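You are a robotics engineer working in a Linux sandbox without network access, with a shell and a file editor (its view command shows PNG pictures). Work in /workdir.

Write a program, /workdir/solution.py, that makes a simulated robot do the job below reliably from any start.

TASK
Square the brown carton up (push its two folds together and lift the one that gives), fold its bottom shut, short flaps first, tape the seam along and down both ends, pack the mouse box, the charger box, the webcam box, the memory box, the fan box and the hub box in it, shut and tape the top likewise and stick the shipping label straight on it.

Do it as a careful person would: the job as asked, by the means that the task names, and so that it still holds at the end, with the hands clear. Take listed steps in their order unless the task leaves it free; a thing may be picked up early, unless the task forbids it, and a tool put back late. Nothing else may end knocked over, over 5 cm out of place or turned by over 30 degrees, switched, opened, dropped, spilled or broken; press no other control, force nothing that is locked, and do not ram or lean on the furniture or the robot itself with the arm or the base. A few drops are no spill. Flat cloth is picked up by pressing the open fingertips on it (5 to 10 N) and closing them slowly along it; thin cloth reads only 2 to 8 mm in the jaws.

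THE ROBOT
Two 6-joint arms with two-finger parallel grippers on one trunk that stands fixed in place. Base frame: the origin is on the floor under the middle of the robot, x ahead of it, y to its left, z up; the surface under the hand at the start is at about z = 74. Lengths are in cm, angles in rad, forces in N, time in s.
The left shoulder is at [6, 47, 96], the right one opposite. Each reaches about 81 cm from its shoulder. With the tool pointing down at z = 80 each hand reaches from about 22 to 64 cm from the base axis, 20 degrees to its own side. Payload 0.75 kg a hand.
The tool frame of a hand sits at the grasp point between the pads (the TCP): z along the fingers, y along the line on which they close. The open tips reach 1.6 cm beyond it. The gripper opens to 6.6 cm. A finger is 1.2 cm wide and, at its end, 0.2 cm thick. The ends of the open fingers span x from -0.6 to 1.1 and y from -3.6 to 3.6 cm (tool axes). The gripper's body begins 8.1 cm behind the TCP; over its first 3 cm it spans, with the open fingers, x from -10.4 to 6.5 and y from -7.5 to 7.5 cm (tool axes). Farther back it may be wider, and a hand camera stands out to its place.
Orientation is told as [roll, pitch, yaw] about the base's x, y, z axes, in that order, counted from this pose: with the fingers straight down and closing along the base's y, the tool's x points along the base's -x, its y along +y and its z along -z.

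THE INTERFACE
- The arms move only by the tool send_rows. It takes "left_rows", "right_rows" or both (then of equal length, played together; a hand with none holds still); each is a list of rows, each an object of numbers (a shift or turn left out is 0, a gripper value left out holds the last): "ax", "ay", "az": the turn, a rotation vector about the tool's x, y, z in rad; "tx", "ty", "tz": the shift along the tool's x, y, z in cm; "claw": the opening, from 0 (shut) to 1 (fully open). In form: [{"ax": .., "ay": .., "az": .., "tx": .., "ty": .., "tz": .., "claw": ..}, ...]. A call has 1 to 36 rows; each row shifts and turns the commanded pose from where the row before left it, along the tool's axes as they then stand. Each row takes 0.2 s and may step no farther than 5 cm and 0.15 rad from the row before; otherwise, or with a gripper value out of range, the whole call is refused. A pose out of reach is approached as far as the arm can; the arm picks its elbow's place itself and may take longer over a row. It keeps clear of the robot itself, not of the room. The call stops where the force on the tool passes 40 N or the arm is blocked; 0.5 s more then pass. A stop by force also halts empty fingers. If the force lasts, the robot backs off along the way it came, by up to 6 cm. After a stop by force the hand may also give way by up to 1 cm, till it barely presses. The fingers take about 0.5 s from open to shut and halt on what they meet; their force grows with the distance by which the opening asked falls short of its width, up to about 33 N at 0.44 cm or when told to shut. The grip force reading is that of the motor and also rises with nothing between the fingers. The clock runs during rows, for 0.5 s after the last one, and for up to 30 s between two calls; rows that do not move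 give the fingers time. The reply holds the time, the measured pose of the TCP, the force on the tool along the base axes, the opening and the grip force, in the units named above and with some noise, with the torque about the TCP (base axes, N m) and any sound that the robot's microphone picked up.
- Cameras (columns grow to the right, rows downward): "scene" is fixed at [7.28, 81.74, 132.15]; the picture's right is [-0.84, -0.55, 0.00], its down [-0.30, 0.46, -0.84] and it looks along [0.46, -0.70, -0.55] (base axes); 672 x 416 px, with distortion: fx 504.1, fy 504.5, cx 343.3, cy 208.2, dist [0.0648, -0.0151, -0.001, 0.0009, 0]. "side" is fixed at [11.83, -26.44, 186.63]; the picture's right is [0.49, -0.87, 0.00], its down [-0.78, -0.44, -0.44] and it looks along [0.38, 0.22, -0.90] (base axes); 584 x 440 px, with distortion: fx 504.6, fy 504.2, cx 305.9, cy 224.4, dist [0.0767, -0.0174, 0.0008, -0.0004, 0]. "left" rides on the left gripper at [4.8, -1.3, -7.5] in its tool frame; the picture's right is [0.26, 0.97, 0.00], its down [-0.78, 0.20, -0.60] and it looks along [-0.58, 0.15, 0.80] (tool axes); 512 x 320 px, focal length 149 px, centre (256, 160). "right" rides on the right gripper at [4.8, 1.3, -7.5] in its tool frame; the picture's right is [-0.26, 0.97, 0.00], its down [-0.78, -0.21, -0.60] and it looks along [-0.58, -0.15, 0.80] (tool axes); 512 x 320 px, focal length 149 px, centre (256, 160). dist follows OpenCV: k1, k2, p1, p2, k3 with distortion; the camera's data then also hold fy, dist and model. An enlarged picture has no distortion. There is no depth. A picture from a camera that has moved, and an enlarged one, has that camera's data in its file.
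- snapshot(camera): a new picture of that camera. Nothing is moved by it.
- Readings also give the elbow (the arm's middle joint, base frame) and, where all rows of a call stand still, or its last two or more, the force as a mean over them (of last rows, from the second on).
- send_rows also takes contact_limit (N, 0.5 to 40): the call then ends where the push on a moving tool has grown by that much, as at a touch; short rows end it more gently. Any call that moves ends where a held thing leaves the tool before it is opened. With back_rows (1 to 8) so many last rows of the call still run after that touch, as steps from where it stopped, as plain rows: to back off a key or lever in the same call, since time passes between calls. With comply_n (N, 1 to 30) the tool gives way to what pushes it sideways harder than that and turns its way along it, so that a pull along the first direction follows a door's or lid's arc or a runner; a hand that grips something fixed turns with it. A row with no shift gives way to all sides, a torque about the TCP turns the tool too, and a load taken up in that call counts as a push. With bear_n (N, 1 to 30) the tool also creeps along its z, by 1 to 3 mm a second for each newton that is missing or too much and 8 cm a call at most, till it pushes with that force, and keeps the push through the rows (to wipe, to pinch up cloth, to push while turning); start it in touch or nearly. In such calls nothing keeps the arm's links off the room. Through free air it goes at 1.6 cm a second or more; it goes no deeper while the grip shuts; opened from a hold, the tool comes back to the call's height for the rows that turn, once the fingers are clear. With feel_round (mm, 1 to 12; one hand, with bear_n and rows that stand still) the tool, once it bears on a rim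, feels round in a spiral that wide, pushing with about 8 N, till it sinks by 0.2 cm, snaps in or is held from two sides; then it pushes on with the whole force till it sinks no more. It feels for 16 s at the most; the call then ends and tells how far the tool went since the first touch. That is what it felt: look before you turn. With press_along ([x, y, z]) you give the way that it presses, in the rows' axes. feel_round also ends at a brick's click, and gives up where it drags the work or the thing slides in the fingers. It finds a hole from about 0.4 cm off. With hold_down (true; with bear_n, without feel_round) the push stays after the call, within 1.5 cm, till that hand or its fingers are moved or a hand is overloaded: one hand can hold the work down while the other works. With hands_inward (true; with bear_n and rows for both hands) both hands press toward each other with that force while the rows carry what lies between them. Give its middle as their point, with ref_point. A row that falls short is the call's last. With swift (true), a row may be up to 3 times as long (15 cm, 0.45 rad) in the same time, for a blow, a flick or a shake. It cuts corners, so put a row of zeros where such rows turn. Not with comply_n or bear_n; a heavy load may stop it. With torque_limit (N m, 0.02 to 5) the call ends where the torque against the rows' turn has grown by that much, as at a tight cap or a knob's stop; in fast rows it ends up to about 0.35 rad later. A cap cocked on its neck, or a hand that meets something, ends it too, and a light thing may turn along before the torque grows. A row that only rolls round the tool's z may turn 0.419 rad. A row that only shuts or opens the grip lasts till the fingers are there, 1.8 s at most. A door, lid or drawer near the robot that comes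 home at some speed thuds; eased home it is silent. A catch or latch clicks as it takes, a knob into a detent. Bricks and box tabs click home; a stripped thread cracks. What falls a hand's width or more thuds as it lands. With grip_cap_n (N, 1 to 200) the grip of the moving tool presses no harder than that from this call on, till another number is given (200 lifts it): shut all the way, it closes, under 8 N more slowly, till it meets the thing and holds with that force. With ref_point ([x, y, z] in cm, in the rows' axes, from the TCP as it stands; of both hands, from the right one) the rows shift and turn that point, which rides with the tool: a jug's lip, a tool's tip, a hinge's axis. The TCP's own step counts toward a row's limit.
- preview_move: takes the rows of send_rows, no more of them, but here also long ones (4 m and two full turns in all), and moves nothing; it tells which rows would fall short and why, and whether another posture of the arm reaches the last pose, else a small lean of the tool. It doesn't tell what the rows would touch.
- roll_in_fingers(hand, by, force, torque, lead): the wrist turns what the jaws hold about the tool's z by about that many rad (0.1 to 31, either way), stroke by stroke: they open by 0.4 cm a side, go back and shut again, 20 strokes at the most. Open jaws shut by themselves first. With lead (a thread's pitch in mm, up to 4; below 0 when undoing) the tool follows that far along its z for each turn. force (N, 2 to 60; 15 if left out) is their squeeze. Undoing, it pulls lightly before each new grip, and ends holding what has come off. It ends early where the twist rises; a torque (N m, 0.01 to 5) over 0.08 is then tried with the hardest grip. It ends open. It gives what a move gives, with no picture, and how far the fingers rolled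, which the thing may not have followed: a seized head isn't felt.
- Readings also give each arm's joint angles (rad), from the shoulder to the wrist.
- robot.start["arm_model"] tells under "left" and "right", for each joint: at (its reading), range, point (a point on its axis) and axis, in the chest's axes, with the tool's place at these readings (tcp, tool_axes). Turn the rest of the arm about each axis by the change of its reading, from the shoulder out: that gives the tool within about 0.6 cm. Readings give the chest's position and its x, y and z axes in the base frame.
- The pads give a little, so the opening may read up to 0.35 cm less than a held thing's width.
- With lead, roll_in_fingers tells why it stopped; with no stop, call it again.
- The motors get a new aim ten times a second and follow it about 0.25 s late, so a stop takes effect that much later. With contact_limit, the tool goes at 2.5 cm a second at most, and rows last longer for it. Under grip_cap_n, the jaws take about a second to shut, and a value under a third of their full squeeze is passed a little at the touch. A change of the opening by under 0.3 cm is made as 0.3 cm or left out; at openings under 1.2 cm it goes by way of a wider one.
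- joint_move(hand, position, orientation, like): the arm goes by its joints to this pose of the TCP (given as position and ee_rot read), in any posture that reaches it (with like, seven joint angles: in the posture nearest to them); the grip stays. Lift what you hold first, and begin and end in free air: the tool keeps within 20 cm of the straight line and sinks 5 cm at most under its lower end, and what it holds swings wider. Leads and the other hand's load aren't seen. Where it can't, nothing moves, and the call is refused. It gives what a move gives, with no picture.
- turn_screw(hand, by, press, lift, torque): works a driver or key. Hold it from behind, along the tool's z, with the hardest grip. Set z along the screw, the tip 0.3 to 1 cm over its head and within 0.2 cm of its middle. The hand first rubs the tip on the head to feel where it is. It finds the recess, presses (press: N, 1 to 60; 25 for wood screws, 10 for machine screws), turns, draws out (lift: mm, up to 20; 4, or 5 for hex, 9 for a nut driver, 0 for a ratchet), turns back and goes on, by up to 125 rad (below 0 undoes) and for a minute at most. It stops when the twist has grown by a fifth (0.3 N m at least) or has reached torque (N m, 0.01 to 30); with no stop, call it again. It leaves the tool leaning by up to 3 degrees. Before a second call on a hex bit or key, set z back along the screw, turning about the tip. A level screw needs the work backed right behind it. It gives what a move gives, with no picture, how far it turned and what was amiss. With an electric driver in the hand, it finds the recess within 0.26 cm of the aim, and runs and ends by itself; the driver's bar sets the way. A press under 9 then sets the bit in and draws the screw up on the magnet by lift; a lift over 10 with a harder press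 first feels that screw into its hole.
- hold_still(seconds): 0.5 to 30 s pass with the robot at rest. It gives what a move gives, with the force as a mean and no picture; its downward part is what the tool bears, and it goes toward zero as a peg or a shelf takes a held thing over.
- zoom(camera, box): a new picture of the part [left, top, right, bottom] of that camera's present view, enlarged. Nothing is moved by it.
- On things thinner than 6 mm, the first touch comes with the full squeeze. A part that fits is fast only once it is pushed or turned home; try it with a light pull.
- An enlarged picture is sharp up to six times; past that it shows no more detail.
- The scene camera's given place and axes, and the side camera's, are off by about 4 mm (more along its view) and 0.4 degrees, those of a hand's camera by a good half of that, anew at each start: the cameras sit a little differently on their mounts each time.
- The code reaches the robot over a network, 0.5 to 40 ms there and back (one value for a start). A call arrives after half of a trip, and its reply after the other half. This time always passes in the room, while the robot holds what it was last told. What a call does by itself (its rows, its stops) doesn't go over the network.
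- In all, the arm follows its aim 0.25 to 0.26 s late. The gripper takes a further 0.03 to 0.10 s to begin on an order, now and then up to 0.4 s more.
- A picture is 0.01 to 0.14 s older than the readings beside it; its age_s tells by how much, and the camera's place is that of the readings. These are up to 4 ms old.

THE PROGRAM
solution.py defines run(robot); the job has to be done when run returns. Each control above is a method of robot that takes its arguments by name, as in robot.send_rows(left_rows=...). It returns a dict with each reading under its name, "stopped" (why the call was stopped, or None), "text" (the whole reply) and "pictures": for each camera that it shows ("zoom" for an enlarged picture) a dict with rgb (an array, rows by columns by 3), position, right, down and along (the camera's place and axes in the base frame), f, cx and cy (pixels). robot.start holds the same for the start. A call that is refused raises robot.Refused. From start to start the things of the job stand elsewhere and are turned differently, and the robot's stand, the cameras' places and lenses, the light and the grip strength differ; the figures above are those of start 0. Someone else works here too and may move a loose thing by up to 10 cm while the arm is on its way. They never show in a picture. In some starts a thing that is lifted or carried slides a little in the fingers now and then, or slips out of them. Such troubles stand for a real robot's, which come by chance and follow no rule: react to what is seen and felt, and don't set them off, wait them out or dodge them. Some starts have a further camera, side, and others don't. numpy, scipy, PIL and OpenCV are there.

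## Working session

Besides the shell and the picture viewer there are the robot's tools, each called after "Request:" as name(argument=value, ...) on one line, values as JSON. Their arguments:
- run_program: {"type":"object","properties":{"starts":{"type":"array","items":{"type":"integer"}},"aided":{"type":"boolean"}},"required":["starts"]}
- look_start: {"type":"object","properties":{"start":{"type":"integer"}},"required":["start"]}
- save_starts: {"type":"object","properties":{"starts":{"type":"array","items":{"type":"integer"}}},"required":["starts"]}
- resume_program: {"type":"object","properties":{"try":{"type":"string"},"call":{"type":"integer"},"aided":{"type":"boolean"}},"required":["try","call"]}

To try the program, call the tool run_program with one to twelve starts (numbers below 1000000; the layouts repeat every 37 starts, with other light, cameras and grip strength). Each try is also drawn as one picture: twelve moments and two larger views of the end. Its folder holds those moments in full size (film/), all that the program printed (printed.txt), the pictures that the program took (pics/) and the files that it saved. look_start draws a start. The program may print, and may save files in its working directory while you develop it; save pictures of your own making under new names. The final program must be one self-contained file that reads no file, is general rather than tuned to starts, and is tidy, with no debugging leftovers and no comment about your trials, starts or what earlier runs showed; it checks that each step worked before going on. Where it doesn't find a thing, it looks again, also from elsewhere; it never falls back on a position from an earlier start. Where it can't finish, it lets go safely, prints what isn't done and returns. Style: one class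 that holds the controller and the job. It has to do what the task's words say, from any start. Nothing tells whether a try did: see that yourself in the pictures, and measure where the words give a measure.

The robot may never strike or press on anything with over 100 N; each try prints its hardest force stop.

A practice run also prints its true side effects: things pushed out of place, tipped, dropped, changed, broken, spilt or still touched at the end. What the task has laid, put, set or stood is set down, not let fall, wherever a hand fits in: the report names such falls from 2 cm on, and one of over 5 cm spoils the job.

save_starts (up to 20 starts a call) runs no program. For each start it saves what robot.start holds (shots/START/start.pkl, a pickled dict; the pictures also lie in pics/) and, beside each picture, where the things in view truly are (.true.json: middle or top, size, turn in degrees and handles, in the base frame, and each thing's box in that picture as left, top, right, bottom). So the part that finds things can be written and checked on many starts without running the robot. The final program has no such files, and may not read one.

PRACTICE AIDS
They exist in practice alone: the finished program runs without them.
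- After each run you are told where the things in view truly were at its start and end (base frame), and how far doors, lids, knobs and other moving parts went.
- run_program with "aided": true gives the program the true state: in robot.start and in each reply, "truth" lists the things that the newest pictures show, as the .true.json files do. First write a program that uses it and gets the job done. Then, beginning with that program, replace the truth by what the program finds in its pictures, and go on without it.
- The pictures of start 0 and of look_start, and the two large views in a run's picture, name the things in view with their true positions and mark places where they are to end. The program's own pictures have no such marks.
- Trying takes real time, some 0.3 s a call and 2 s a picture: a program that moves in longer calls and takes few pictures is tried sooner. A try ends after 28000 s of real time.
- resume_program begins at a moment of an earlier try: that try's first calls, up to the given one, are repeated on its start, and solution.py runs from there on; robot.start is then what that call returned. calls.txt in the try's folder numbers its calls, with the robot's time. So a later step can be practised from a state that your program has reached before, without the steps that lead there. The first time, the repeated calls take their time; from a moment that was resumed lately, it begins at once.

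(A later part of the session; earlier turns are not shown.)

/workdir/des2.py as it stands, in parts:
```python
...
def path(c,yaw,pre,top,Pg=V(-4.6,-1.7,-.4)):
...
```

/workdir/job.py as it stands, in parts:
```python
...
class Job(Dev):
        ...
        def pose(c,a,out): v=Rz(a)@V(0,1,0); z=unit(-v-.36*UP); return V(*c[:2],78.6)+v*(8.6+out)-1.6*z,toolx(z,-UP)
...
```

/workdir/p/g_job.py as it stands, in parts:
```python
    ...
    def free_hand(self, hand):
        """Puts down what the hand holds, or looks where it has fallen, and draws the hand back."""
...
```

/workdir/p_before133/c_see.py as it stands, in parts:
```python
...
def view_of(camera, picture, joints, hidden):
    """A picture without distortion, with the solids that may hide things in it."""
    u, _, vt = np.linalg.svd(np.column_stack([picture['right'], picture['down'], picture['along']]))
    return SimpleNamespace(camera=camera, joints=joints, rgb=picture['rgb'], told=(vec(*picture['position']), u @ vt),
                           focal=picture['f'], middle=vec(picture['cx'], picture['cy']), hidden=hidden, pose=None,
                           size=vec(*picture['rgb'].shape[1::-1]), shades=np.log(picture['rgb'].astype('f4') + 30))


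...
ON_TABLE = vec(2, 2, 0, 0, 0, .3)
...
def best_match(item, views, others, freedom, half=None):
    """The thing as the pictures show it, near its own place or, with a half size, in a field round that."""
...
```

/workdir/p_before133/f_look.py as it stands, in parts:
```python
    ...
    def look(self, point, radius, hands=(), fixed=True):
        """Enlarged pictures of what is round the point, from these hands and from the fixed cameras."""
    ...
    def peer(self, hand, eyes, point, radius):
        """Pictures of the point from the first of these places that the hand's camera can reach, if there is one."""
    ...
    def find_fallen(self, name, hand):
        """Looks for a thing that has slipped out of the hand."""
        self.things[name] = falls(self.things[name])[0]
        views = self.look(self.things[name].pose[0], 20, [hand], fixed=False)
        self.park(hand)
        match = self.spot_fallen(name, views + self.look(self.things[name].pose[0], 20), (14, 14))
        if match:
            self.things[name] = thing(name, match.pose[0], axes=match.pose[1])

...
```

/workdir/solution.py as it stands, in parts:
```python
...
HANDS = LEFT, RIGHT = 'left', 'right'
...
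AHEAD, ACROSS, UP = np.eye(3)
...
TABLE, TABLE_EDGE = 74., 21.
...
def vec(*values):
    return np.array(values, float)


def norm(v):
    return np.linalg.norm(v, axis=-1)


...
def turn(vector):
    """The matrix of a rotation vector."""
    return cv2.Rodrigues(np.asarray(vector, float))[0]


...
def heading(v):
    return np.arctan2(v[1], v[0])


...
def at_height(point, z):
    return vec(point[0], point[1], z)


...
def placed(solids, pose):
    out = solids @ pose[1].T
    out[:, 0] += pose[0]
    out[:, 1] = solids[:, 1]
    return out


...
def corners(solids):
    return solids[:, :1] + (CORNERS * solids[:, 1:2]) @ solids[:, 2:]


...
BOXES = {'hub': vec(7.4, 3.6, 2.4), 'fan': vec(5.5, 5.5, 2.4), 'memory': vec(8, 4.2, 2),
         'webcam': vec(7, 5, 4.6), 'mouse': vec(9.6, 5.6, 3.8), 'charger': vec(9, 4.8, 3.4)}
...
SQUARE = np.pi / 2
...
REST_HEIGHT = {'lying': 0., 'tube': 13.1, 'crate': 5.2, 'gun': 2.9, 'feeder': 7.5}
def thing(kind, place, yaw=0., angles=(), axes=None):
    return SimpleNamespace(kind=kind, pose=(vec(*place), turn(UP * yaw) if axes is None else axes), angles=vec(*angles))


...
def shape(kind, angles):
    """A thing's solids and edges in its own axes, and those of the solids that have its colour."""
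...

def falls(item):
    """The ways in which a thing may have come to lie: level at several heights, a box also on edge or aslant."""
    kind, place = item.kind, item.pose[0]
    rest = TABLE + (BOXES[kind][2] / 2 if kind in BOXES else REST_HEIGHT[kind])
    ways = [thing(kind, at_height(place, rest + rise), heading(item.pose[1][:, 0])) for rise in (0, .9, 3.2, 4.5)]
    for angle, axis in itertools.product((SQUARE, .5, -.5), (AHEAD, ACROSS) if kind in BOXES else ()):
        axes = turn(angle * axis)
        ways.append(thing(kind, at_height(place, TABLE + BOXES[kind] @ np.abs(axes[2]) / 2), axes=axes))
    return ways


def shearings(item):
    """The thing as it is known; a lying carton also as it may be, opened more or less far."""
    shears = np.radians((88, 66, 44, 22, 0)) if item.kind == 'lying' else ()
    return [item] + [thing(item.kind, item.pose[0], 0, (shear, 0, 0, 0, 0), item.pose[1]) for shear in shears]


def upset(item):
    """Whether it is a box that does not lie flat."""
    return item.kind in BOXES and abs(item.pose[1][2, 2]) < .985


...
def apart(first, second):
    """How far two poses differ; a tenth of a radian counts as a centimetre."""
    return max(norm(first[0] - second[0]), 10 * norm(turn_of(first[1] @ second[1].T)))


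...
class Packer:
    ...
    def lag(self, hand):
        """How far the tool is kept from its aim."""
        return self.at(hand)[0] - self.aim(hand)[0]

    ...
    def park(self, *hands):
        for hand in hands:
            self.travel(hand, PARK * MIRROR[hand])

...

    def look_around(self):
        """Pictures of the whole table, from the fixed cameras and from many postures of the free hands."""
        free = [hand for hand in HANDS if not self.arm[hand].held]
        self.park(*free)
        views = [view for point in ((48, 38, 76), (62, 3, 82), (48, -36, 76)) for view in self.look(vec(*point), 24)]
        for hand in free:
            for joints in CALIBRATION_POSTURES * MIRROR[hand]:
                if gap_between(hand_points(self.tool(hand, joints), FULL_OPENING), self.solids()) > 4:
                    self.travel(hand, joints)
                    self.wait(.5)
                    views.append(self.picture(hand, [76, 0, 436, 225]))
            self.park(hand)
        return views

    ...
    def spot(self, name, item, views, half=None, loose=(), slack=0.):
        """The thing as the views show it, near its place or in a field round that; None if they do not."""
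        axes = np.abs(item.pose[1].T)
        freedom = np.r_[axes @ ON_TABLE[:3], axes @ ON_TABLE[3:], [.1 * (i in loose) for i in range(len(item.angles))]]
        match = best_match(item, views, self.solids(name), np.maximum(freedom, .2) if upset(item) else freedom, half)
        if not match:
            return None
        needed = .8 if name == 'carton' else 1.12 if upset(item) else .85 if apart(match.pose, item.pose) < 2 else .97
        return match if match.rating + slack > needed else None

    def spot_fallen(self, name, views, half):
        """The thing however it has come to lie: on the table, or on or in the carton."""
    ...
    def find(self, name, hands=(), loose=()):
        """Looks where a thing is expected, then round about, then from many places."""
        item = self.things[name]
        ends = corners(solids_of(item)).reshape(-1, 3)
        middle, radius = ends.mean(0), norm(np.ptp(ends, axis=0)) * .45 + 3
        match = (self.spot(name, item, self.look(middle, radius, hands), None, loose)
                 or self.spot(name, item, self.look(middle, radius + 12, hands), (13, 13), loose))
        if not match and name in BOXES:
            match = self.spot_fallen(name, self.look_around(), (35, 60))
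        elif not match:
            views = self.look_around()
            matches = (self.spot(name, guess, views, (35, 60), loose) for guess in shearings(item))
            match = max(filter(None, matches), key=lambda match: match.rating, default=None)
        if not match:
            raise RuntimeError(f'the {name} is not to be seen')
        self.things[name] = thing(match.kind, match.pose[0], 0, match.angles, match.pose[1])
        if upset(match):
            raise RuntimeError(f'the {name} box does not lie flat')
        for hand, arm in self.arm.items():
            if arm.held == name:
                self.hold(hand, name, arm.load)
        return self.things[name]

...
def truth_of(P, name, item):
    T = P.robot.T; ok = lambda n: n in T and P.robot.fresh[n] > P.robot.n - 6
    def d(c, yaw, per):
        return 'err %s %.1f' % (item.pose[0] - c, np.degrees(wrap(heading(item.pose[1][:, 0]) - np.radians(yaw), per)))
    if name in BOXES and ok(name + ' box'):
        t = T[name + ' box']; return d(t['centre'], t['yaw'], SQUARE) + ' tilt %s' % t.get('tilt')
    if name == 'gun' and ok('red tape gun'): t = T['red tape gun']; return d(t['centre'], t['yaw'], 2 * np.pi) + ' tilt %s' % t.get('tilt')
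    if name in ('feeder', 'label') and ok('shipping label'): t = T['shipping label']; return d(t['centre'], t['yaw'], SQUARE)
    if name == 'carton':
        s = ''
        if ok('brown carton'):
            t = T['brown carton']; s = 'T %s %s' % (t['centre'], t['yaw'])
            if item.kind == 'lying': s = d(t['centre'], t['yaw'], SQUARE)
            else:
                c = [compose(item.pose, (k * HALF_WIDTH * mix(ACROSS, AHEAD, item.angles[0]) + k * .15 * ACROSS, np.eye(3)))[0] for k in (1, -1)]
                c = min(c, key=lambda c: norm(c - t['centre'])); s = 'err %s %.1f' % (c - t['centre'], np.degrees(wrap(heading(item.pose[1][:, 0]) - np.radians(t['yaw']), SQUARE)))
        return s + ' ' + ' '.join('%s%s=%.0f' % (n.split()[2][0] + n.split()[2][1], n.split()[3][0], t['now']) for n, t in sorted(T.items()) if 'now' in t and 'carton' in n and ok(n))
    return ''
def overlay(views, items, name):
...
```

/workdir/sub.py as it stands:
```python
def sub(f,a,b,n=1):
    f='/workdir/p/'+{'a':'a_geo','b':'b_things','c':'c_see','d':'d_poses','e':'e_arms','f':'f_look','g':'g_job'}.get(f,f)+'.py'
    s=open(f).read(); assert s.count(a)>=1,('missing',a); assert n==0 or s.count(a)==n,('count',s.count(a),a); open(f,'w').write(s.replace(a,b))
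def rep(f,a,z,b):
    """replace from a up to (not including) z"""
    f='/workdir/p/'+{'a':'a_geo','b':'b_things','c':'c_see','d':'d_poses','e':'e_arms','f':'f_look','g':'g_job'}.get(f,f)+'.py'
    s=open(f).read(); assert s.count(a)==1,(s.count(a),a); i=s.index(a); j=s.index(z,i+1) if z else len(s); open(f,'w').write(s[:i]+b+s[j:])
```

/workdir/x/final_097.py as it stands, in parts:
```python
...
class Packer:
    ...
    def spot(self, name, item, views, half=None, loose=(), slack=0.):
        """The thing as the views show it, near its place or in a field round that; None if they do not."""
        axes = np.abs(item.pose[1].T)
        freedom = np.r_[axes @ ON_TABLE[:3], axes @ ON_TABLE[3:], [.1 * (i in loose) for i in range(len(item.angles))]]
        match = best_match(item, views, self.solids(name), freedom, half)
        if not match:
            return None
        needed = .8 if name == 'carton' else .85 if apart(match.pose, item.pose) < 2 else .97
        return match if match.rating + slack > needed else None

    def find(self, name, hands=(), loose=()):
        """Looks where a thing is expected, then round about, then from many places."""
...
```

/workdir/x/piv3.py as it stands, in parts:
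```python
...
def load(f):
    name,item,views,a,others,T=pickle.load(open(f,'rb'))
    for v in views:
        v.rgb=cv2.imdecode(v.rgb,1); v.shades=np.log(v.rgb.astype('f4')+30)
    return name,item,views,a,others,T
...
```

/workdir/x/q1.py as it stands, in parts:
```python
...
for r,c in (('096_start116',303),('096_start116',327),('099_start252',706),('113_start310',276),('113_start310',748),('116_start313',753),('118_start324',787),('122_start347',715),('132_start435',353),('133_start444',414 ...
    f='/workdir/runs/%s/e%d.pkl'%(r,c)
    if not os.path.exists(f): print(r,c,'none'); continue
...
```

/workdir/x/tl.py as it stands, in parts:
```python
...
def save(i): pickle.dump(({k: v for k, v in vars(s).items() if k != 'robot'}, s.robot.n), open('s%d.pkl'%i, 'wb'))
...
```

View /workdir/v/m.png

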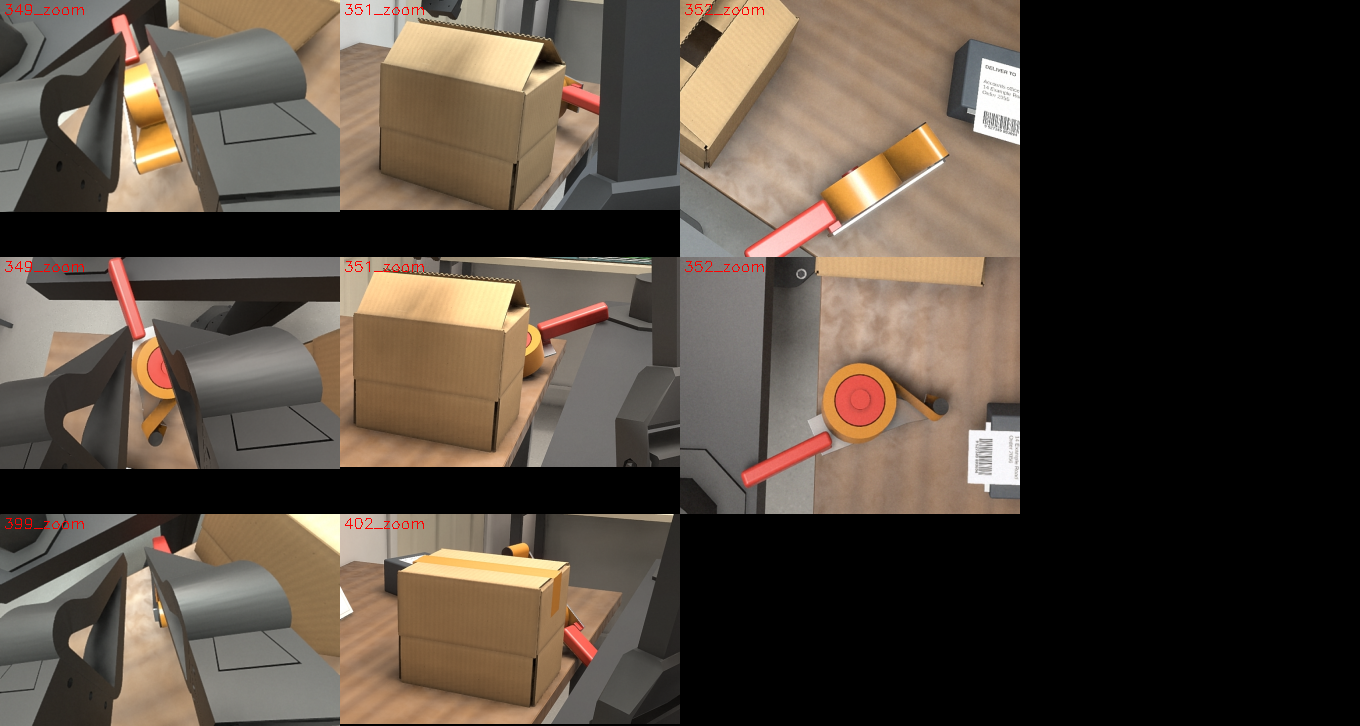

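```bash
cd /workdir && PYTHONPATH=. python3 - <<'E'
from sub import *
rep('b', 'def falls(item):', 'def shearings(item):', '''def falls(item):
    """The ways in which a thing may have come to lie: level, on edge or aslant; a box also on top of something."""
    kind, place, solids = item.kind, item.pose[0], shape(item.kind, ())[0]
    if kind in BOXES:
        heights = BOXES[kind][2] / 2 + vec(0, .9, 3.2, 4.5)
        tilts = [turn(angle * axis) for angle in (SQUARE, .5, -.5) for axis in (AHEAD, ACROSS)]
    else:
        heights, solids = [REST_HEIGHT[kind]], solids[1:]
        tilts = [turn(pitch * ACROSS) @ turn(roll * SQUARE * AHEAD)
                 for roll, pitch in ((0, .5), (-1, 0), (-1, -.3), (-1, -.6), (-1, .85), (1, -.12), (1, -.45))]
    ways = [thing(kind, at_height(place, TABLE + height), heading(item.pose[1][:, 0])) for height in heights]
    for axes in tilts:
        lowest = corners(placed(solids, (0 * UP, axes)))[..., 2].min()
        ways.append(thing(kind, at_height(place, TABLE - lowest), axes=axes))
    return ways


''')
sub('b', '''    """Whether it is a box that does not lie flat."""
    return item.kind in BOXES and abs(item.pose[1][2, 2]) < .985''', '''    """Whether it is a box or the tape gun, and does not lie flat."""
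    return item.kind in (*BOXES, 'gun') and abs(item.pose[1][2, 2]) < .985''')
sub('f', '''    def look_around(self):
        """Pictures of the whole table, from the fixed cameras and from many postures of the free hands."""
        free = [hand for hand in HANDS if not self.arm[hand].held]
        self.park(*free)
''', '''    def look_around(self, hands):
        """Pictures of the whole table, from the fixed cameras and from many postures of these hands."""
        self.park(*hands)
''')
sub('f', "        for hand in free:\n            for joints in CAL", "        for hand in hands:\n            for joints in CAL")
sub('f', "        views = self.look_around()\n        rays", "        views = self.look_around(HANDS)\n        rays")
sub('f', '''        if not match and name in BOXES:
            match = self.spot_fallen(name, self.look_around(), (35, 60))
        elif not match:
            views = self.look_around()
''', '''        free = [hand for hand in HANDS if not self.arm[hand].held and norm(self.lag(hand)) < 1.2]
        if not match and name in (*BOXES, 'gun'):
            match = self.spot_fallen(name, self.look_around(free), (35, 60))
        elif not match:
            views = self.look_around(free)
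''')
sub('f', "        if upset(match):\n            raise", "        if name in BOXES and upset(match):\n            raise")
sub('f', '''        needed = .8 if name == 'carton' else 1.12 if upset(item) else .85 if apart(match.pose, item.pose) < 2 else .97
''', '''        needed = .8 if name == 'carton' else .85 if apart(match.pose, item.pose) < 2 else .97
        if name in BOXES and upset(item):
            needed = 1.12
''')
E
cat > x/q2.py <<'E'
import pickle,sys,glob,re,time
sys.path.insert(0,'/workdir')
import os; os.chdir('/tmp')
from solution import *
def views_of(vs):
    out=[]
    for v in vs:
        rgb=cv2.imdecode(v.rgb,1); w=SimpleNamespace(**vars(v)); w.rgb=rgb
        w.shades=view_of(v.camera,dict(rgb=rgb,position=[0,0,0],right=[1,0,0],down=[0,1,0],along=[0,0,1],f=1,cx=0,cy=0),None,None).shades
        out.append(w)
    return out
for f in sys.argv[1:]:
    name,item,vs,a,others,T=pickle.load(open('/workdir/runs/'+f,'rb'))
    views=views_of(vs); print(f,len(views),a[:1],{k:T['red tape gun'][k] for k in ('centre','yaw','tilt')})
    best=[]
    for g in falls(item):
        t=time.time(); axes=np.abs(g.pose[1].T); fr=np.r_[axes@ON_TABLE[:3],axes@ON_TABLE[3:]]
        m=best_match(g,views,others,np.maximum(fr,.2) if upset(g) else fr,a[0] if a and a[0] else (14,14))
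        if m: print('  ',m.pose[0],'x',m.pose[1][:,0],'z',m.pose[1][:,2],'q%.2f c%.2f r%.2f'%(m.quality,m.colour,m.rating),'%.0fs'%(time.time()-t)); best.append(m)
    overlay(views,[max(best,key=lambda m:m.rating)],'/workdir/v/o_'+f.replace('/','_')[:-4])
E
sed -n 3,10p p/c_see.py; ./build v=0; ls runs/133_start446/*gun.pkl runs/133_start455/*gun.pkl | tr '\n' ' '; python3 x/q2.py 133_start446/f0315_gun.pkl 133_start455/f0314_gun.pkl 133_start446/f0386_gun.pkl
```

```text
def view_of(camera, picture, joints, hidden):
    """A picture without distortion, with the solids that may hide things in it."""
    u, _, vt = np.linalg.svd(np.column_stack([picture['right'], picture['down'], picture['along']]))
    return SimpleNamespace(camera=camera, joints=joints, rgb=picture['rgb'], told=(vec(*picture['position']), u @ vt),
                           focal=picture['f'], middle=vec(picture['cx'], picture['cy']), hidden=hidden, pose=None,
                           size=vec(*picture['rgb'].shape[1::-1]), shades=np.log(picture['rgb'].astype('f4') + 30))


runs/133_start446/f0295_gun.pkl runs/133_start446/f0299_gun.pkl runs/133_start446/f0315_gun.pkl runs/133_start446/f0343_gun.pkl runs/133_start446/f0346_gun.pkl runs/133_start446/f0386_gun.pkl runs/133_start446/f0421_gun.pkl runs/133_start446/f0424_gun.pkl runs/133_start455/f0293_gun.pkl runs/133_start455/f0297_gun.pkl runs/133_start455/f0314_gun.pkl runs/133_start455/f0344_gun.pkl runs/133_start455/f0347_gun.pkl runs/133_start455/f0387_gun.pkl runs/133_start455/f0423_gun.pkl runs/133_start455/f0426_gun.pkl runs/133_start455/f0477_gun.pkl runs/133_start455/f0480_gun.pkl runs/133_start455/f0539_gun.pkl 133_start446/f0315_gun.pkl 3 ((14, 14),) {'centre': [31.9, -28.0, 80.2], 'yaw': -27.0, 'tilt': 90}
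   [ 32.97 -25.46  76.9 ] x [ 0.9  -0.43  0.  ] z [0. 0. 1.] q0.37 c0.10 r0.41 1s
   [ 53.11 -46.47  83.64] x [ 0.12 -0.87 -0.48] z [ 0.08 -0.48  0.87] q0.62 c0.08 r0.66 1s
   [ 17.25 -21.73  80.83] x [ 0.91 -0.42 -0.  ] z [ 0.42  0.9  -0.07] q0.96 c0.19 r1.05 1s
   [ 17.72 -21.88  78.4 ] x [ 0.84 -0.38  0.39] z [ 0.43  0.9  -0.04] q0.91 c0.29 r1.06 2s
   [ 37.3  -30.77  78.87] x [-0.71  0.43  0.55] z [-0.5  -0.86  0.03] q0.86 c0.37 r1.05 1s
   [ 29.32 -25.56  85.18] x [-0.63  0.33 -0.7 ] z [-0.44 -0.9  -0.02] q0.71 c0.13 r0.78 2s
   [ 45.83 -34.54  78.58] x [-0.87  0.41  0.26] z [0.43 0.9  0.02] q0.91 c0.24 r1.03 1s
   [ 45.8  -34.5   77.91] x [-0.7   0.32  0.64] z [0.42 0.91 0.01] q0.86 c0.30 r1.01 1s
133_start455/f0314_gun.pkl 3 ((14, 14),) {'centre': [28.6, -33.3, 80.1], 'yaw': 23.0, 'tilt': 28}
   [ 29.14 -32.86  76.9 ] x [0.87 0.48 0.  ] z [0. 0. 1.] q0.72 c0.21 r0.83 1s
   [ 28.87 -32.46  82.12] x [ 0.82  0.33 -0.46] z [0.29 0.44 0.85] q0.83 c0.36 r1.01 1s
   [ 13.54 -41.25  80.  ] x [-0.94 -0.34 -0.  ] z [ 0.34 -0.94  0.02] q0.63 c0.54 r0.90 2s
   [ 15.74 -41.37  78.84] x [-0.89 -0.41  0.21] z [ 0.44 -0.89  0.13] q0.64 c0.25 r0.76 2s
   [ 13.82 -44.12  78.04] x [-0.74 -0.27  0.61] z [ 0.41 -0.91  0.09] q0.71 c0.25 r0.83 2s
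   [ 18.31 -39.06  83.12] x [-0.37 -0.48 -0.8 ] z [ 0.78 -0.62  0.01] q0.65 c0.15 r0.72 3s
   [44.46 -5.74 78.63] x [ 0.98 -0.15  0.08] z [-0.14 -0.98 -0.12] q0.77 c0.02 r0.79 2s
   [ 12.12 -44.39  76.97] x [0.66 0.59 0.47] z [ 0.69 -0.72 -0.08] q0.66 c0.47 r0.90 2s
133_start446/f0386_gun.pkl 16 ((35, 60),) {'centre': [31.9, -28.0, 80.2], 'yaw': -27.0, 'tilt': 90}
   [ 16.91 -41.01  76.9 ] x [-0.98 -0.18  0.  ] z [0. 0. 1.] q0.38 c0.08 r0.42 2s
   [ 22.01 -25.88  83.2 ] x [ 0.33 -0.81 -0.49] z [ 0.29 -0.41  0.87] q0.57 c0.10 r0.63 4s
   [ 32.21 -27.81  80.17] x [ 0.89 -0.45  0.03] z [0.45 0.89 0.03] q0.88 c0.32 r1.04 4s
   [ 32.2  -27.8   80.16] x [ 0.89 -0.45  0.03] z [0.45 0.89 0.03] q0.88 c0.32 r1.04 6s
   [ 32.53 -27.93  78.01] x [ 0.7  -0.37  0.61] z [0.44 0.9  0.03] q0.74 c0.24 r0.86 6s
   [ 33.35 -28.41  82.36] x [ 0.71 -0.36 -0.6 ] z [0.46 0.89 0.02] q0.65 c0.25 r0.78 5s
   [ 20.61 -34.28  78.18] x [-0.75  0.65  0.08] z [ 0.62  0.75 -0.22] q0.57 c0.16 r0.65 3s
   [ 38.05 -30.4   76.67] x [-0.77  0.33  0.55] z [0.41 0.91 0.04] q0.60 c0.20 r0.70 6s
```

```bash
cd /workdir && python3 x/q2.py 133_start455/f0387_gun.pkl 133_start446/f0343_gun.pkl 133_start455/f0344_gun.pkl; python3 -c "
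from PIL import Image
import glob
ims=[Image.open(f) for f in ['/workdir/v/o_133_start455_f0314_gun.jpg','/workdir/v/o_133_start455_f0344_gun.jpg','/workdir/v/o_133_start446_f0343_gun.jpg']]
W=max(i.width for i in ims); o=Image.new('RGB',(W,sum(i.height for i in ims))); y=0
for i in ims: o.paste(i,(0,y)); y+=i.height
o.save('/workdir/v/m.png'); print(o.size)"
```

```text
133_start455/f0387_gun.pkl 16 ((35, 60),) {'centre': [28.7, -33.3, 80.1], 'yaw': 23.0, 'tilt': 28}
   [ 29.03 -32.98  76.9 ] x [0.88 0.48 0.  ] z [0. 0. 1.] q0.63 c0.18 r0.72 3s
   [ 19.76 -42.15  83.16] x [ 0.83 -0.32 -0.46] z [ 0.43 -0.18  0.89] q0.49 c0.39 r0.69 4s
   [ 13.55 -41.09  80.25] x [-0.94 -0.34  0.03] z [ 0.34 -0.94 -0.05] q0.67 c0.27 r0.81 3s
   [ 29.8  -34.21  79.04] x [0.78 0.56 0.29] z [-0.58  0.81 -0.01] q0.53 c0.15 r0.61 3s
   [ 15.26 -54.19  77.14] x [-0.16 -0.77  0.62] z [ 0.97 -0.23 -0.05] q0.56 c0.19 r0.65 3s
   [ 29.01 -32.84  82.48] x [ 0.62  0.13 -0.78] z [-0.21  0.98 -0.01] q0.46 c0.17 r0.54 2s
   [ 14.38 -49.55  78.23] x [ 0.13 -0.99 -0.03] z [-0.99 -0.13  0.02] q1.00 c0.14 r1.07 3s
   [ 22.81 -37.87  74.49] x [0.57 0.59 0.57] z [ 0.76 -0.65 -0.09] q0.55 c0.08 r0.59 3s
133_start446/f0343_gun.pkl 3 (None,) {'centre': [31.9, -28.0, 80.2], 'yaw': -27.0, 'tilt': 90}
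   [ 33.35 -35.27  76.9 ] x [0.58 0.81 0.  ] z [0. 0. 1.] q0.54 c0.38 r0.73 1s
   [ 44.23 -30.19  83.88] x [ 0.72 -0.51 -0.47] z [0.55 0.02 0.83] q0.82 c0.22 r0.93 1s
   [ 19.92 -22.59  80.  ] x [ 0.85 -0.42 -0.32] z [0.45 0.89 0.01] q0.96 c0.46 r1.19 1s
   [ 32.4  -27.95  79.86] x [ 0.89 -0.45  0.01] z [0.45 0.89 0.01] q0.96 c0.50 r1.21 1s
   [ 47.18 -36.38  80.43] x [-0.74  0.53  0.41] z [-0.55 -0.83  0.08] q0.74 c0.22 r0.85 2s
   [ 34.46 -29.05  82.52] x [ 0.47 -0.22 -0.85] z [0.44 0.9  0.01] q0.89 c0.54 r1.16 1s
   [ 43.51 -34.12  78.51] x [-0.82  0.56  0.09] z [ 0.55  0.83 -0.07] q0.75 c0.37 r0.94 2s
   [ 32.88 -28.08  77.71] x [ 0.79 -0.4   0.47] z [-0.47 -0.88  0.03] q0.88 c0.45 r1.11 2s
133_start455/f0344_gun.pkl 3 (None,) {'centre': [28.7, -33.3, 80.1], 'yaw': 23.0, 'tilt': 28}
   [ 29.39 -33.    76.9 ] x [0.83 0.56 0.  ] z [0. 0. 1.] q0.64 c0.22 r0.75 1s
   [ 23.94 -36.24  83.23] x [-0.54  0.69 -0.49] z [-0.4   0.31  0.86] q0.73 c0.22 r0.84 1s
   [ 28.97 -30.33  80.4 ] x [0.6  0.8  0.04] z [-0.79  0.6   0.12] q0.59 c0.26 r0.71 1s
   [ 27.81 -32.75  78.8 ] x [0.38 0.86 0.35] z [-0.91  0.42 -0.06] q0.67 c0.24 r0.79 1s
   [ 26.7  -34.99  78.17] x [0.35 0.76 0.55] z [-0.91  0.41  0.02] q0.58 c0.32 r0.74 1s
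   [ 30.29 -31.03  81.54] x [ 0.62  0.21 -0.75] z [-0.3   0.95  0.02] q0.65 c0.19 r0.75 1s
   [ 21.61 -37.18  77.43] x [0.68 0.68 0.28] z [ 0.7  -0.71  0.03] q0.75 c0.21 r0.85 1s
   [ 20.92 -32.78  76.46] x [ 0.91 -0.02  0.42] z [-0.04 -1.    0.05] q0.78 c0.00 r0.78 1s
(1496, 990)
```

View /workdir/v/m.png

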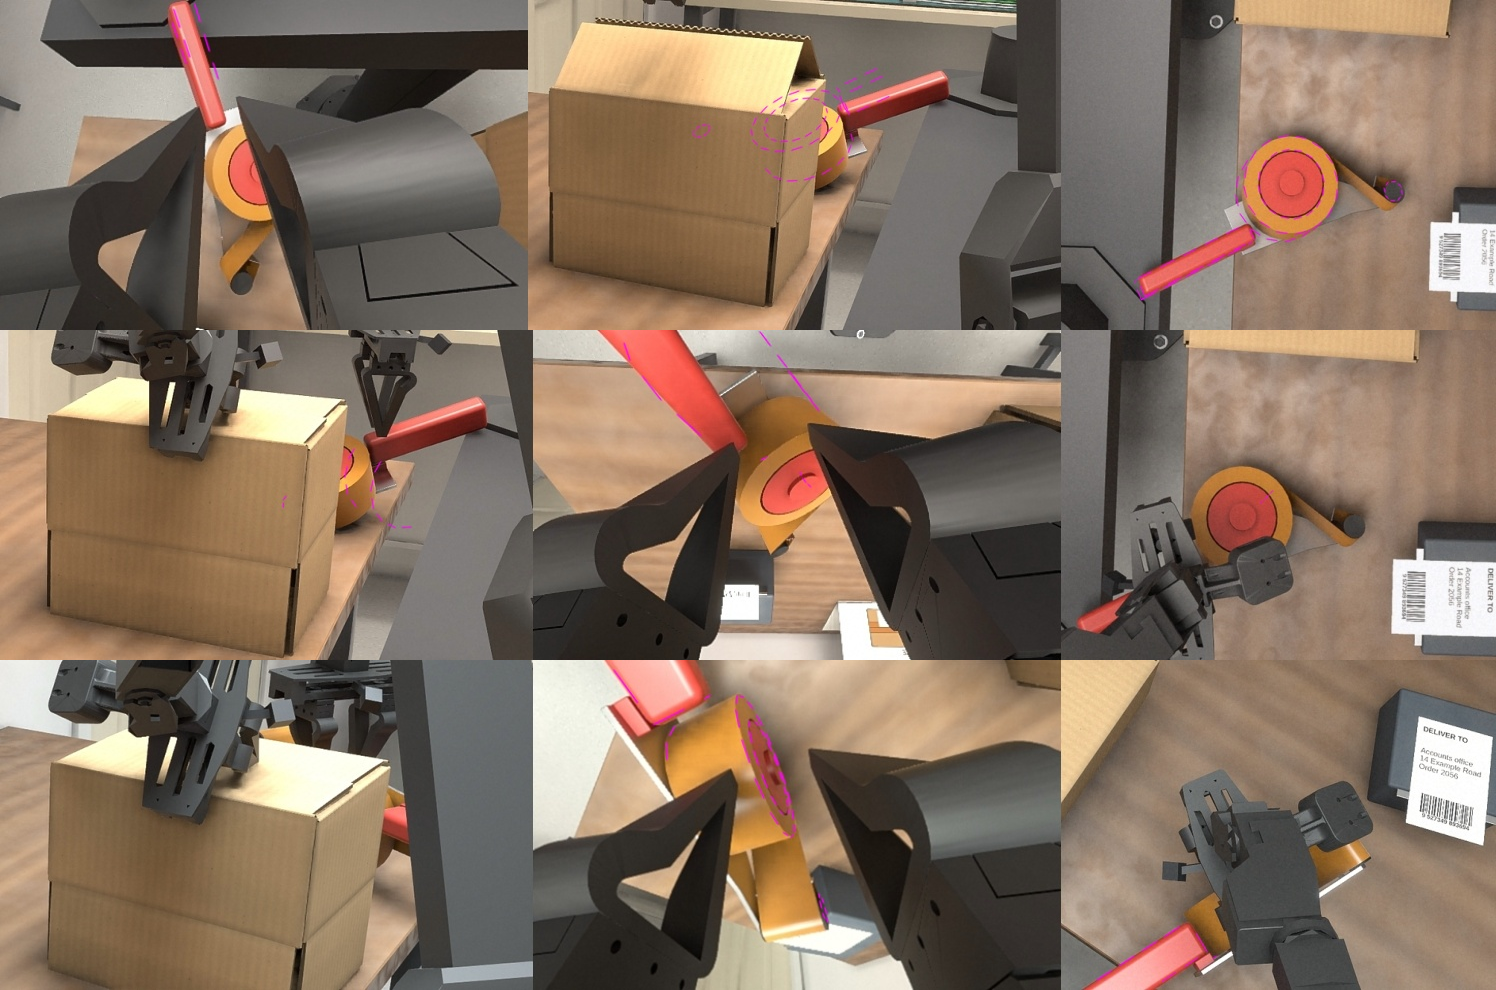

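```bash
cd /workdir && PYTHONPATH=. python3 - <<'E'
from sub import *
sub('b', "((0, .5), (-1, 0),", "((-.2, .3), (-1, 0),")
sub('f', '''        views = self.look(self.things[name].pose[0], 20, [hand], fixed=False)
        self.park(hand)
        match = self.spot_fallen(name, views + self.look(self.things[name].pose[0], 20), (14, 14))
''', '''        place = self.things[name].pose[0]
        views = self.look(place, 20, [hand], fixed=False)
        for way in (-ACROSS, ACROSS, AHEAD) if name == 'gun' else ():
            views += self.peer(hand, [place + out * way + rise * UP for out in (16, 8) for rise in (26, 34)], place, 26)
        self.park(hand)
        match = self.spot_fallen(name, views + self.look(place, 22), (14, 14))
''')
E
cat > x/ff.py <<'E'
s.tape_cut = False
s.free_hand(LEFT); s.free_hand(RIGHT)
raise SystemExit
E
ls runs/133_start446/e*.pkl runs/133_start455/e*.pkl runs/099_start252/e*.pkl; ./build v=0 state=/workdir/runs/133_start446/$(cd runs/133_start446; ls e3*.pkl | head -1) from=5 pre=ff keep=1
```

```text
runs/099_start252/e1004.pkl
runs/099_start252/e294.pkl
runs/099_start252/e706.pkl
runs/099_start252/e800.pkl
runs/099_start252/e890.pkl
runs/099_start252/e982.pkl
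runs/099_start252/e994.pkl
runs/133_start446/e306.pkl
runs/133_start446/e386.pkl
runs/133_start446/e438.pkl
runs/133_start446/e452.pkl
runs/133_start446/e461.pkl
runs/133_start455/e304.pkl
runs/133_start455/e387.pkl
runs/133_start455/e440.pkl
runs/133_start455/e539.pkl
runs/133_start455/e603.pkl
runs/133_start455/e667.pkl
```

Request:
resume_program(try="133_start446", call=306, aided=true)

```text
start 446: the program ran to its end; ended at 533 s after 15 calls; force stops 0; side effects: parcel gun is still touched; picture: runs/134_start446/film.png
truly, at the start (base frame, cm): brown carton middle [42.0, 12.6, 74.2], turned -89.0 degrees; mouse box middle [36.4, 30.5, 75.9], turned -1.0 degrees; brown carton inside top [37.5, 12.5, 82.3], turned -89.0 degrees; charger box middle [41.8, 40.4, 75.7], turned -80.0 degrees; webcam box middle [49.4, 29.5, 76.3], turned -32.0 degrees; memory box middle [69.6, 39.2, 75.0], turned 28.0 degrees; fan box middle [56.1, 42.7, 75.2], turned -35.0 degrees; hub box middle [61.8, 15.4, 75.2], turned 8.0 degrees; shipping label middle [57.3, -41.5, 81.5], turned -74.0 degrees; brown carton back bottom flap middle [33.1, -3.5, 75.1], turned to 0.0 degrees (shut 90.0, open 0.0); brown carton back wall middle [42.2, -3.4, 75.1], turned to 178.0 degrees (shut 90.0, open 0.0); brown carton front bottom flap middle [32.8, 12.5, 74.2], turned to 0.0 degrees (shut 90.0, open 0.0); brown carton left bottom flap middle [33.2, 15.5, 74.8], turned to 0.0 degrees (shut 90.0, open 0.0); brown carton left wall middle [41.9, 15.6, 74.8], turned to 2.0 degrees (shut 90.0, open 0.0); brown carton back top flap middle [51.4, -3.2, 75.1], turned to 0.0 degrees (shut 90.0, open 0.0); brown carton left top flap middle [50.7, 15.8, 74.8],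 turned to 0.0 degrees (shut 90.0, open 0.0)
truly, at the end (base frame, cm): brown carton middle [37.0, -10.0, 87.1], turned -2.0 degrees; mouse box middle [51.8, 59.8, 75.9], turned 91.0 degrees; brown carton inside top [37.4, -1.8, 91.6], turned -2.0 degrees; charger box middle [41.8, 40.4, 75.7], turned -80.0 degrees; webcam box middle [59.4, 52.5, 76.3], turned -60.0 degrees; memory box middle [38.9, 59.7, 75.0], turned 150.0 degrees; fan box middle [56.1, 42.7, 75.2], turned -35.0 degrees; hub box middle [44.5, 52.3, 75.2], turned -91.0 degrees; shipping label middle [57.3, -41.5, 81.5], turned -74.0 degrees; brown carton back bottom flap middle [37.3, 3.2, 94.7], turned to 51.7 degrees (shut 90.0, open 0.0); brown carton front bottom flap middle [37.2, -6.8, 94.6], turned to 53.3 degrees (shut 90.0, open 0.0); brown carton left bottom flap middle [30.2, -1.4, 92.0], turned to 88.0 degrees (shut 90.0, open 0.0); brown carton right bottom flap middle [44.4, -2.2, 92.0], turned to 88.1 degrees (shut 90.0, open 0.0); brown carton back wall middle [37.5, 6.4, 87.1], turned to 89.1 degrees (shut 90.0, open 0.0); brown carton left wall middle [26.1, -1.3, 87.1], turned to 90.9 degrees (shut 90.0, open 0.0); brown carton right wall middle [48.4, -2.3, 87.1], turned to 90.9 degrees (shut 90.0, open 0.0)
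truly, parts that move: brown carton back bottom flap turns from 90 (shut) to 0 (open) degrees: 0 at the start, -3.2 to 90.2 on the way, 51.7 at the end; brown carton back wall turns from 90 (shut) to 0 (open) degrees: 178 at the start, 45 to 178 on the way, 89.1 at the end; brown carton front bottom flap turns from 90 (shut) to 0 (open) degrees: 0 at the start, -1.1 to 90.3 on the way, 53.3 at the end; brown carton left bottom flap turns from 90 (shut) to 0 (open) degrees: 0 at the start, 0 to 143.4 on the way, 88 at the end; brown carton left wall turns from 90 (shut) to 0 (open) degrees: 2 at the start, 2 to 135 on the way, 90.9 at the end; brown carton back top flap turns from 90 (shut) to 0 (open) degrees: 0 at the start, -1.7 to 2.1 on the way, 2.1 at the end; brown carton left top flap turns from 90 (shut) to 0 (open) degrees: 0 at the start, 0 to 0 on the way, 0 at the end; brown carton front top flap turns from 90 (shut) to 0 (open) degrees: 0 at the start, 0 to 3 on the way, 0.8 at the end
```

```bash
cd /workdir && ./build v=0 state=/workdir/runs/133_start455/e304.pkl from=5 pre=ff keep=1
```

```text
(no output)
```

Request:
resume_program(try="133_start455", call=304, aided=true)

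```text
start 455: the program ran to its end; ended at 522 s after 16 calls; force stops 0; side effects: parcel gun is still touched; picture: runs/135_start455/film.png
truly, at the start (base frame, cm): brown carton middle [43.0, 13.0, 74.2], turned -90.0 degrees; mouse box middle [31.7, 37.5, 75.9], turned -166.0 degrees; brown carton inside top [38.5, 13.0, 82.3], turned -90.0 degrees; charger box middle [34.0, 50.0, 75.7], turned -77.0 degrees; webcam box middle [46.8, 29.4, 76.3], turned -106.0 degrees; memory box middle [62.6, 34.1, 75.0], turned -77.0 degrees; fan box middle [65.3, 11.9, 75.2], turned 164.0 degrees; hub box middle [56.7, 46.6, 75.2], turned -32.0 degrees; shipping label middle [53.5, -37.5, 81.5], turned -90.0 degrees; brown carton back bottom flap middle [33.9, -3.0, 75.1], turned to 0.0 degrees (shut 90.0, open 0.0); brown carton front bottom flap middle [33.9, 13.0, 74.2], turned to 0.0 degrees (shut 90.0, open 0.0); brown carton back wall middle [43.0, -3.0, 75.1], turned to 178.0 degrees (shut 90.0, open 0.0); brown carton left bottom flap middle [34.3, 16.0, 74.8], turned to 0.0 degrees (shut 90.0, open 0.0); brown carton left wall middle [43.0, 16.0, 74.8], turned to 2.0 degrees (shut 90.0, open 0.0); brown carton back top flap middle [52.1, -3.0, 75.1], turned to 0.0 degrees (shut 90.0, open 0.0); brown carton front top flap middle [52.1, 13.0, 74.2], turned to 0.0 degrees (shut 90.0, open 0.0)
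truly, at the end (base frame, cm): brown carton middle [37.2, -11.3, 87.1], turned -3.0 degrees; mouse box middle [55.0, 58.1, 75.9], turned 0.0 degrees; charger box middle [34.0, 50.0, 75.7], turned -77.0 degrees; webcam box middle [44.6, 59.8, 76.3], turned 30.0 degrees; memory box middle [34.0, 58.3, 75.0], turned -90.0 degrees; fan box middle [47.8, 50.8, 75.2], turned -150.0 degrees; hub box middle [56.7, 46.6, 75.2], turned -32.0 degrees; shipping label middle [53.5, -37.5, 81.5], turned -90.0 degrees; brown carton back bottom flap middle [37.8, 1.9, 94.7], turned to 52.0 degrees (shut 90.0, open 0.0); brown carton front bottom flap middle [37.4, -8.0, 94.7], turned to 53.2 degrees (shut 90.0, open 0.0); brown carton left bottom flap middle [30.5, -2.6, 92.0], turned to 87.7 degrees (shut 90.0, open 0.0); brown carton right bottom flap middle [44.7, -3.5, 92.0], turned to 87.8 degrees (shut 90.0, open 0.0); brown carton back wall middle [38.0, 5.1, 87.1], turned to 89.5 degrees (shut 90.0, open 0.0); brown carton left wall middle [26.4, -2.4, 87.1], turned to 90.5 degrees (shut 90.0, open 0.0); brown carton right wall middle [48.8, -3.7, 87.1], turned to 90.5 degrees (shut 90.0, open 0.0); brown carton back top flap middle [38.0, 5.0, 78.0], turned to 1.8 degrees (shut 90.0, open 0.0)
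truly, parts that move: brown carton back bottom flap turns from 90 (shut) to 0 (open) degrees: 0 at the start, -3.3 to 90.3 on the way, 52 at the end; brown carton front bottom flap turns from 90 (shut) to 0 (open) degrees: 0 at the start, -1.2 to 90.3 on the way, 53.2 at the end; brown carton back wall turns from 90 (shut) to 0 (open) degrees: 178 at the start, 45 to 178 on the way, 89.5 at the end; brown carton left bottom flap turns from 90 (shut) to 0 (open) degrees: 0 at the start, 0 to 142.4 on the way, 87.7 at the end; brown carton left wall turns from 90 (shut) to 0 (open) degrees: 2 at the start, 2 to 135 on the way, 90.5 at the end; brown carton back top flap turns from 90 (shut) to 0 (open) degrees: 0 at the start, -2.7 to 1.8 on the way, 1.8 at the end; brown carton front top flap turns from 90 (shut) to 0 (open) degrees: 0 at the start, 0 to 6.3 on the way, 0.8 at the end; brown carton left top flap turns from 90 (shut) to 0 (open) degrees: 0 at the start, 0 to 0 on the way, 0 at the end
```

```bash
cd /workdir && ./build v=0 state=/workdir/runs/132_start435/e353.pkl from=5 pre=ff keep=1
```

```text
(no output)
```

Request:
resume_program(try="132_start435", call=353, aided=true)

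```text
start 435: the program ran to its end; ended at 641 s after 13 calls; force stops 0; side effects: none; picture: runs/136_start435/film.png
truly, at the start (base frame, cm): brown carton middle [47.4, 8.8, 74.2], turned -98.0 degrees; mouse box middle [40.0, 28.1, 75.9], turned -119.0 degrees; brown carton inside top [42.9, 9.4, 82.3], turned -98.0 degrees; charger box middle [29.3, 25.0, 75.7], turned 173.0 degrees; webcam box middle [64.3, 20.5, 76.3], turned 125.0 degrees; memory box middle [31.8, 48.2, 75.0], turned -36.0 degrees; fan box middle [64.6, 10.6, 75.2], turned 151.0 degrees; hub box middle [54.6, 27.8, 75.2], turned -88.0 degrees; shipping label middle [63.7, -44.0, 81.5], turned -117.0 degrees; brown carton back bottom flap middle [36.1, -5.8, 75.1], turned to 0.0 degrees (shut 90.0, open 0.0); brown carton right bottom flap middle [36.1, -8.9, 74.5], turned to -0.0 degrees (shut 90.0, open 0.0); brown carton back wall middle [45.2, -7.1, 75.1], turned to 178.0 degrees (shut 90.0, open 0.0); brown carton front bottom flap middle [38.3, 10.0, 74.2], turned to 0.0 degrees (shut 90.0, open 0.0); brown carton left bottom flap middle [39.1, 12.9, 74.8], turned to 0.0 degrees (shut 90.0, open 0.0); brown carton left wall middle [47.8, 11.8, 74.8], turned to 2.0 degrees (shut 90.0, open 0.0); brown carton left top flap middle [56.4, 10.6, 74.8], turned to 0.0 degrees (shut 90.0, open 0.0)
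truly, at the end (base frame, cm): brown carton middle [36.9, -13.8, 87.1], turned -1.0 degrees; mouse box middle [51.8, 58.4, 75.9], turned 60.0 degrees; brown carton inside top [37.1, -5.6, 91.6], turned -1.0 degrees; charger box middle [51.7, 49.4, 75.7], turned 59.0 degrees; webcam box middle [32.3, 60.1, 76.3], turned 150.0 degrees; memory box middle [31.8, 48.2, 75.0], turned -36.0 degrees; fan box middle [47.4, 42.0, 75.2], turned -90.0 degrees; hub box middle [39.8, 55.5, 75.2], turned -90.0 degrees; shipping label middle [63.7, -44.0, 81.5], turned -117.0 degrees; brown carton back bottom flap middle [36.9, -1.5, 92.2], turned to 89.9 degrees (shut 90.0, open 0.0); brown carton back wall middle [37.0, 2.6, 87.1], turned to 88.9 degrees (shut 90.0, open 0.0); brown carton left bottom flap middle [29.8, -5.3, 91.8], turned to 89.9 degrees (shut 90.0, open 0.0); brown carton front bottom flap middle [37.0, -9.7, 92.2], turned to 90.2 degrees (shut 90.0, open 0.0); brown carton left wall middle [25.8, -5.3, 87.1], turned to 91.1 degrees (shut 90.0, open 0.0); brown carton right wall middle [48.1, -5.8, 87.1], turned to 91.1 degrees (shut 90.0, open 0.0); brown carton back top flap middle [36.9, 2.5, 78.0], turned to 1.3 degrees (shut 90.0, open 0.0)
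truly, parts that move: brown carton back bottom flap turns from 90 (shut) to 0 (open) degrees: 0 at the start, -2.8 to 90.3 on the way, 89.9 at the end; brown carton right bottom flap turns from 90 (shut) to 0 (open) degrees: -0 at the start, -0 to 141.1 on the way, 89.9 at the end; brown carton back wall turns from 90 (shut) to 0 (open) degrees: 178 at the start, 45 to 178 on the way, 88.9 at the end; brown carton front bottom flap turns from 90 (shut) to 0 (open) degrees: 0 at the start, -1 to 90.3 on the way, 90.2 at the end; brown carton left bottom flap turns from 90 (shut) to 0 (open) degrees: 0 at the start, 0 to 142.6 on the way, 89.9 at the end; brown carton left wall turns from 90 (shut) to 0 (open) degrees: 2 at the start, 2 to 107.8 on the way, 91.1 at the end; brown carton left top flap turns from 90 (shut) to 0 (open) degrees: 0 at the start, 0 to 0 on the way, 0 at the end; brown carton front top flap turns from 90 (shut) to 0 (open) degrees: 0 at the start, 0 to 7.4 on the way, 0.3 at the end
```

```bash
cd /workdir && ls -d runs/13[4-9]*; for d in runs/13[4-9]*; do echo $d; grep "gun gun\|ABORT\|ERROR" $d/log.txt | cut -c1-130; done
```

```text
runs/134_start446
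runs/135_start455
runs/136_start435
runs/134_start446
   321 MISS gun gun [ 30.74 -29.86  76.9 ] yaw -44.3 q0.31 c0.11 moved 9.7 | err [-1.16 -1.86 -3.3 ] -17.3 tilt 90 | <genexpr>:125
   321 MISS gun gun [ 53.01 -38.25  80.48] yaw -29.3 q0.44 c0.10 moved 17.1 | err [ 21.11 -10.25   0.28] -2.3 tilt 90 | <genexpr>:
   321 spot gun gun [ 32.35 -27.92  80.07] yaw -26.6 q0.87 c0.48 moved 7.7 | err [ 0.45  0.08 -0.13] 0.4 tilt 90 | <genexpr>:1252 
   321 spot gun gun [19.29  1.31 79.58] yaw 56.6 q1.00 c0.12 moved 35.2 | err [-12.61  29.31  -0.62] 83.6 tilt 90 | <genexpr>:1252
   321 MISS gun gun [ 39.1  -31.39  78.49] yaw -25.2 q0.45 c0.23 moved 4.4 | err [ 7.2  -3.39 -1.71] 1.8 tilt 90 | <genexpr>:1252 
   321 MISS gun gun [ 34.02 -28.72  82.42] yaw -27.2 q0.69 c0.43 moved 6.2 | err [ 2.12 -0.72  2.22] -0.2 tilt 90 | <genexpr>:1252
   321 MISS gun gun [ 38.84 -31.17  78.46] yaw 153.4 q0.66 c0.30 moved 4.2 | err [ 6.94 -3.17 -1.74] -179.6 tilt 90 | <genexpr>:12
   321 MISS gun gun [ 38.25 -30.81  76.94] yaw 154.0 q0.66 c0.28 moved 4.1 | err [ 6.35 -2.81 -3.26] -179.0 tilt 90 | <genexpr>:12
runs/135_start455
   320 MISS gun gun [ 29.03 -32.64  76.9 ] yaw 26.0 q0.54 c0.17 moved 3.4 | err [ 0.43  0.66 -3.2 ] 3.0 tilt 28 | <genexpr>:1252 s
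   320 spot gun gun [ 28.88 -32.99  80.07] yaw 23.6 q0.94 c0.39 moved 3.8 | err [ 0.28  0.31 -0.03] 0.6 tilt 28 | <genexpr>:1252 s
   320 MISS gun gun [ 29.47 -33.61  79.8 ] yaw 38.5 q0.45 c0.16 moved 4.1 | err [ 0.87 -0.31 -0.3 ] 15.5 tilt 28 | <genexpr>:1252 
   320 MISS gun gun [ 20.36 -37.74  78.42] yaw -165.3 q0.46 c0.24 moved 13.1 | err [-8.24 -4.44 -1.68] 171.7 tilt 28 | <genexpr>:1
   320 MISS gun gun [21.65 -1.49 76.88] yaw -31.6 q0.55 c0.07 moved 29.6 | err [-6.95 31.81 -3.22] -54.6 tilt 28 | <genexpr>:1252 
   320 MISS gun gun [25.09 -3.75 82.98] yaw 7.9 q0.65 c0.06 moved 26.5 | err [-3.51 29.55  2.88] -15.1 tilt 28 | <genexpr>:1252 sp
   320 MISS gun gun [ 14.02 -39.97  78.34] yaw 23.5 q0.53 c0.30 moved 19.6 | err [-14.58  -6.67  -1.76] 0.5 tilt 28 | <genexpr>:12
   320 MISS gun gun [ 11.91 -40.91  76.22] yaw 23.5 q0.72 c0.12 moved 21.9 | err [-16.69  -7.61  -3.88] 0.5 tilt 28 | <genexpr>:12
runs/136_start435
   366 MISS gun gun [ 34.5  -15.14  76.9 ] yaw 28.2 q0.32 c0.04 moved 12.5 | err [ 4.5   7.66 -1.2 ] 47.2 tilt 90 | <genexpr>:1252
   366 MISS gun gun [20.95  0.31 80.27] yaw 74.8 q0.51 c0.17 moved 32.7 | err [-9.05 23.11  2.17] 93.8 tilt 90 | <genexpr>:1252 sp
   366 MISS gun gun [ 56.69 -50.92  79.95] yaw 51.1 q0.53 c0.05 moved 29.8 | err [ 26.69 -28.12   1.85] 70.1 tilt 90 | <genexpr>:1
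   366 MISS gun gun [15.89  0.75 81.01] yaw 58.8 q0.86 c0.16 moved 36.2 | err [-14.11  23.55   2.91] 77.8 tilt 90 | <genexpr>:1252
   366 MISS gun gun [ 30.97 -22.47  77.89] yaw -19.2 q0.80 c0.32 moved 9.5 | err [ 0.97  0.33 -0.21] -0.2 tilt 90 | <genexpr>:1252
   366 MISS gun gun [ 32.39 -23.73  82.81] yaw -13.3 q0.54 c0.24 moved 7.7 | err [ 2.39 -0.93  4.71] 5.7 tilt 90 | <genexpr>:1252 
   366 MISS gun gun [ 31.63 -25.72  78.48] yaw 10.3 q0.47 c0.25 moved 7.9 | err [ 1.63 -2.92  0.38] 29.3 tilt 90 | <genexpr>:1252 
   366 MISS gun gun [ 41.11 -12.78  78.78] yaw 68.1 q0.67 c0.07 moved 14.1 | err [11.11 10.02  0.68] 87.1 tilt 90 | <genexpr>:1252
```

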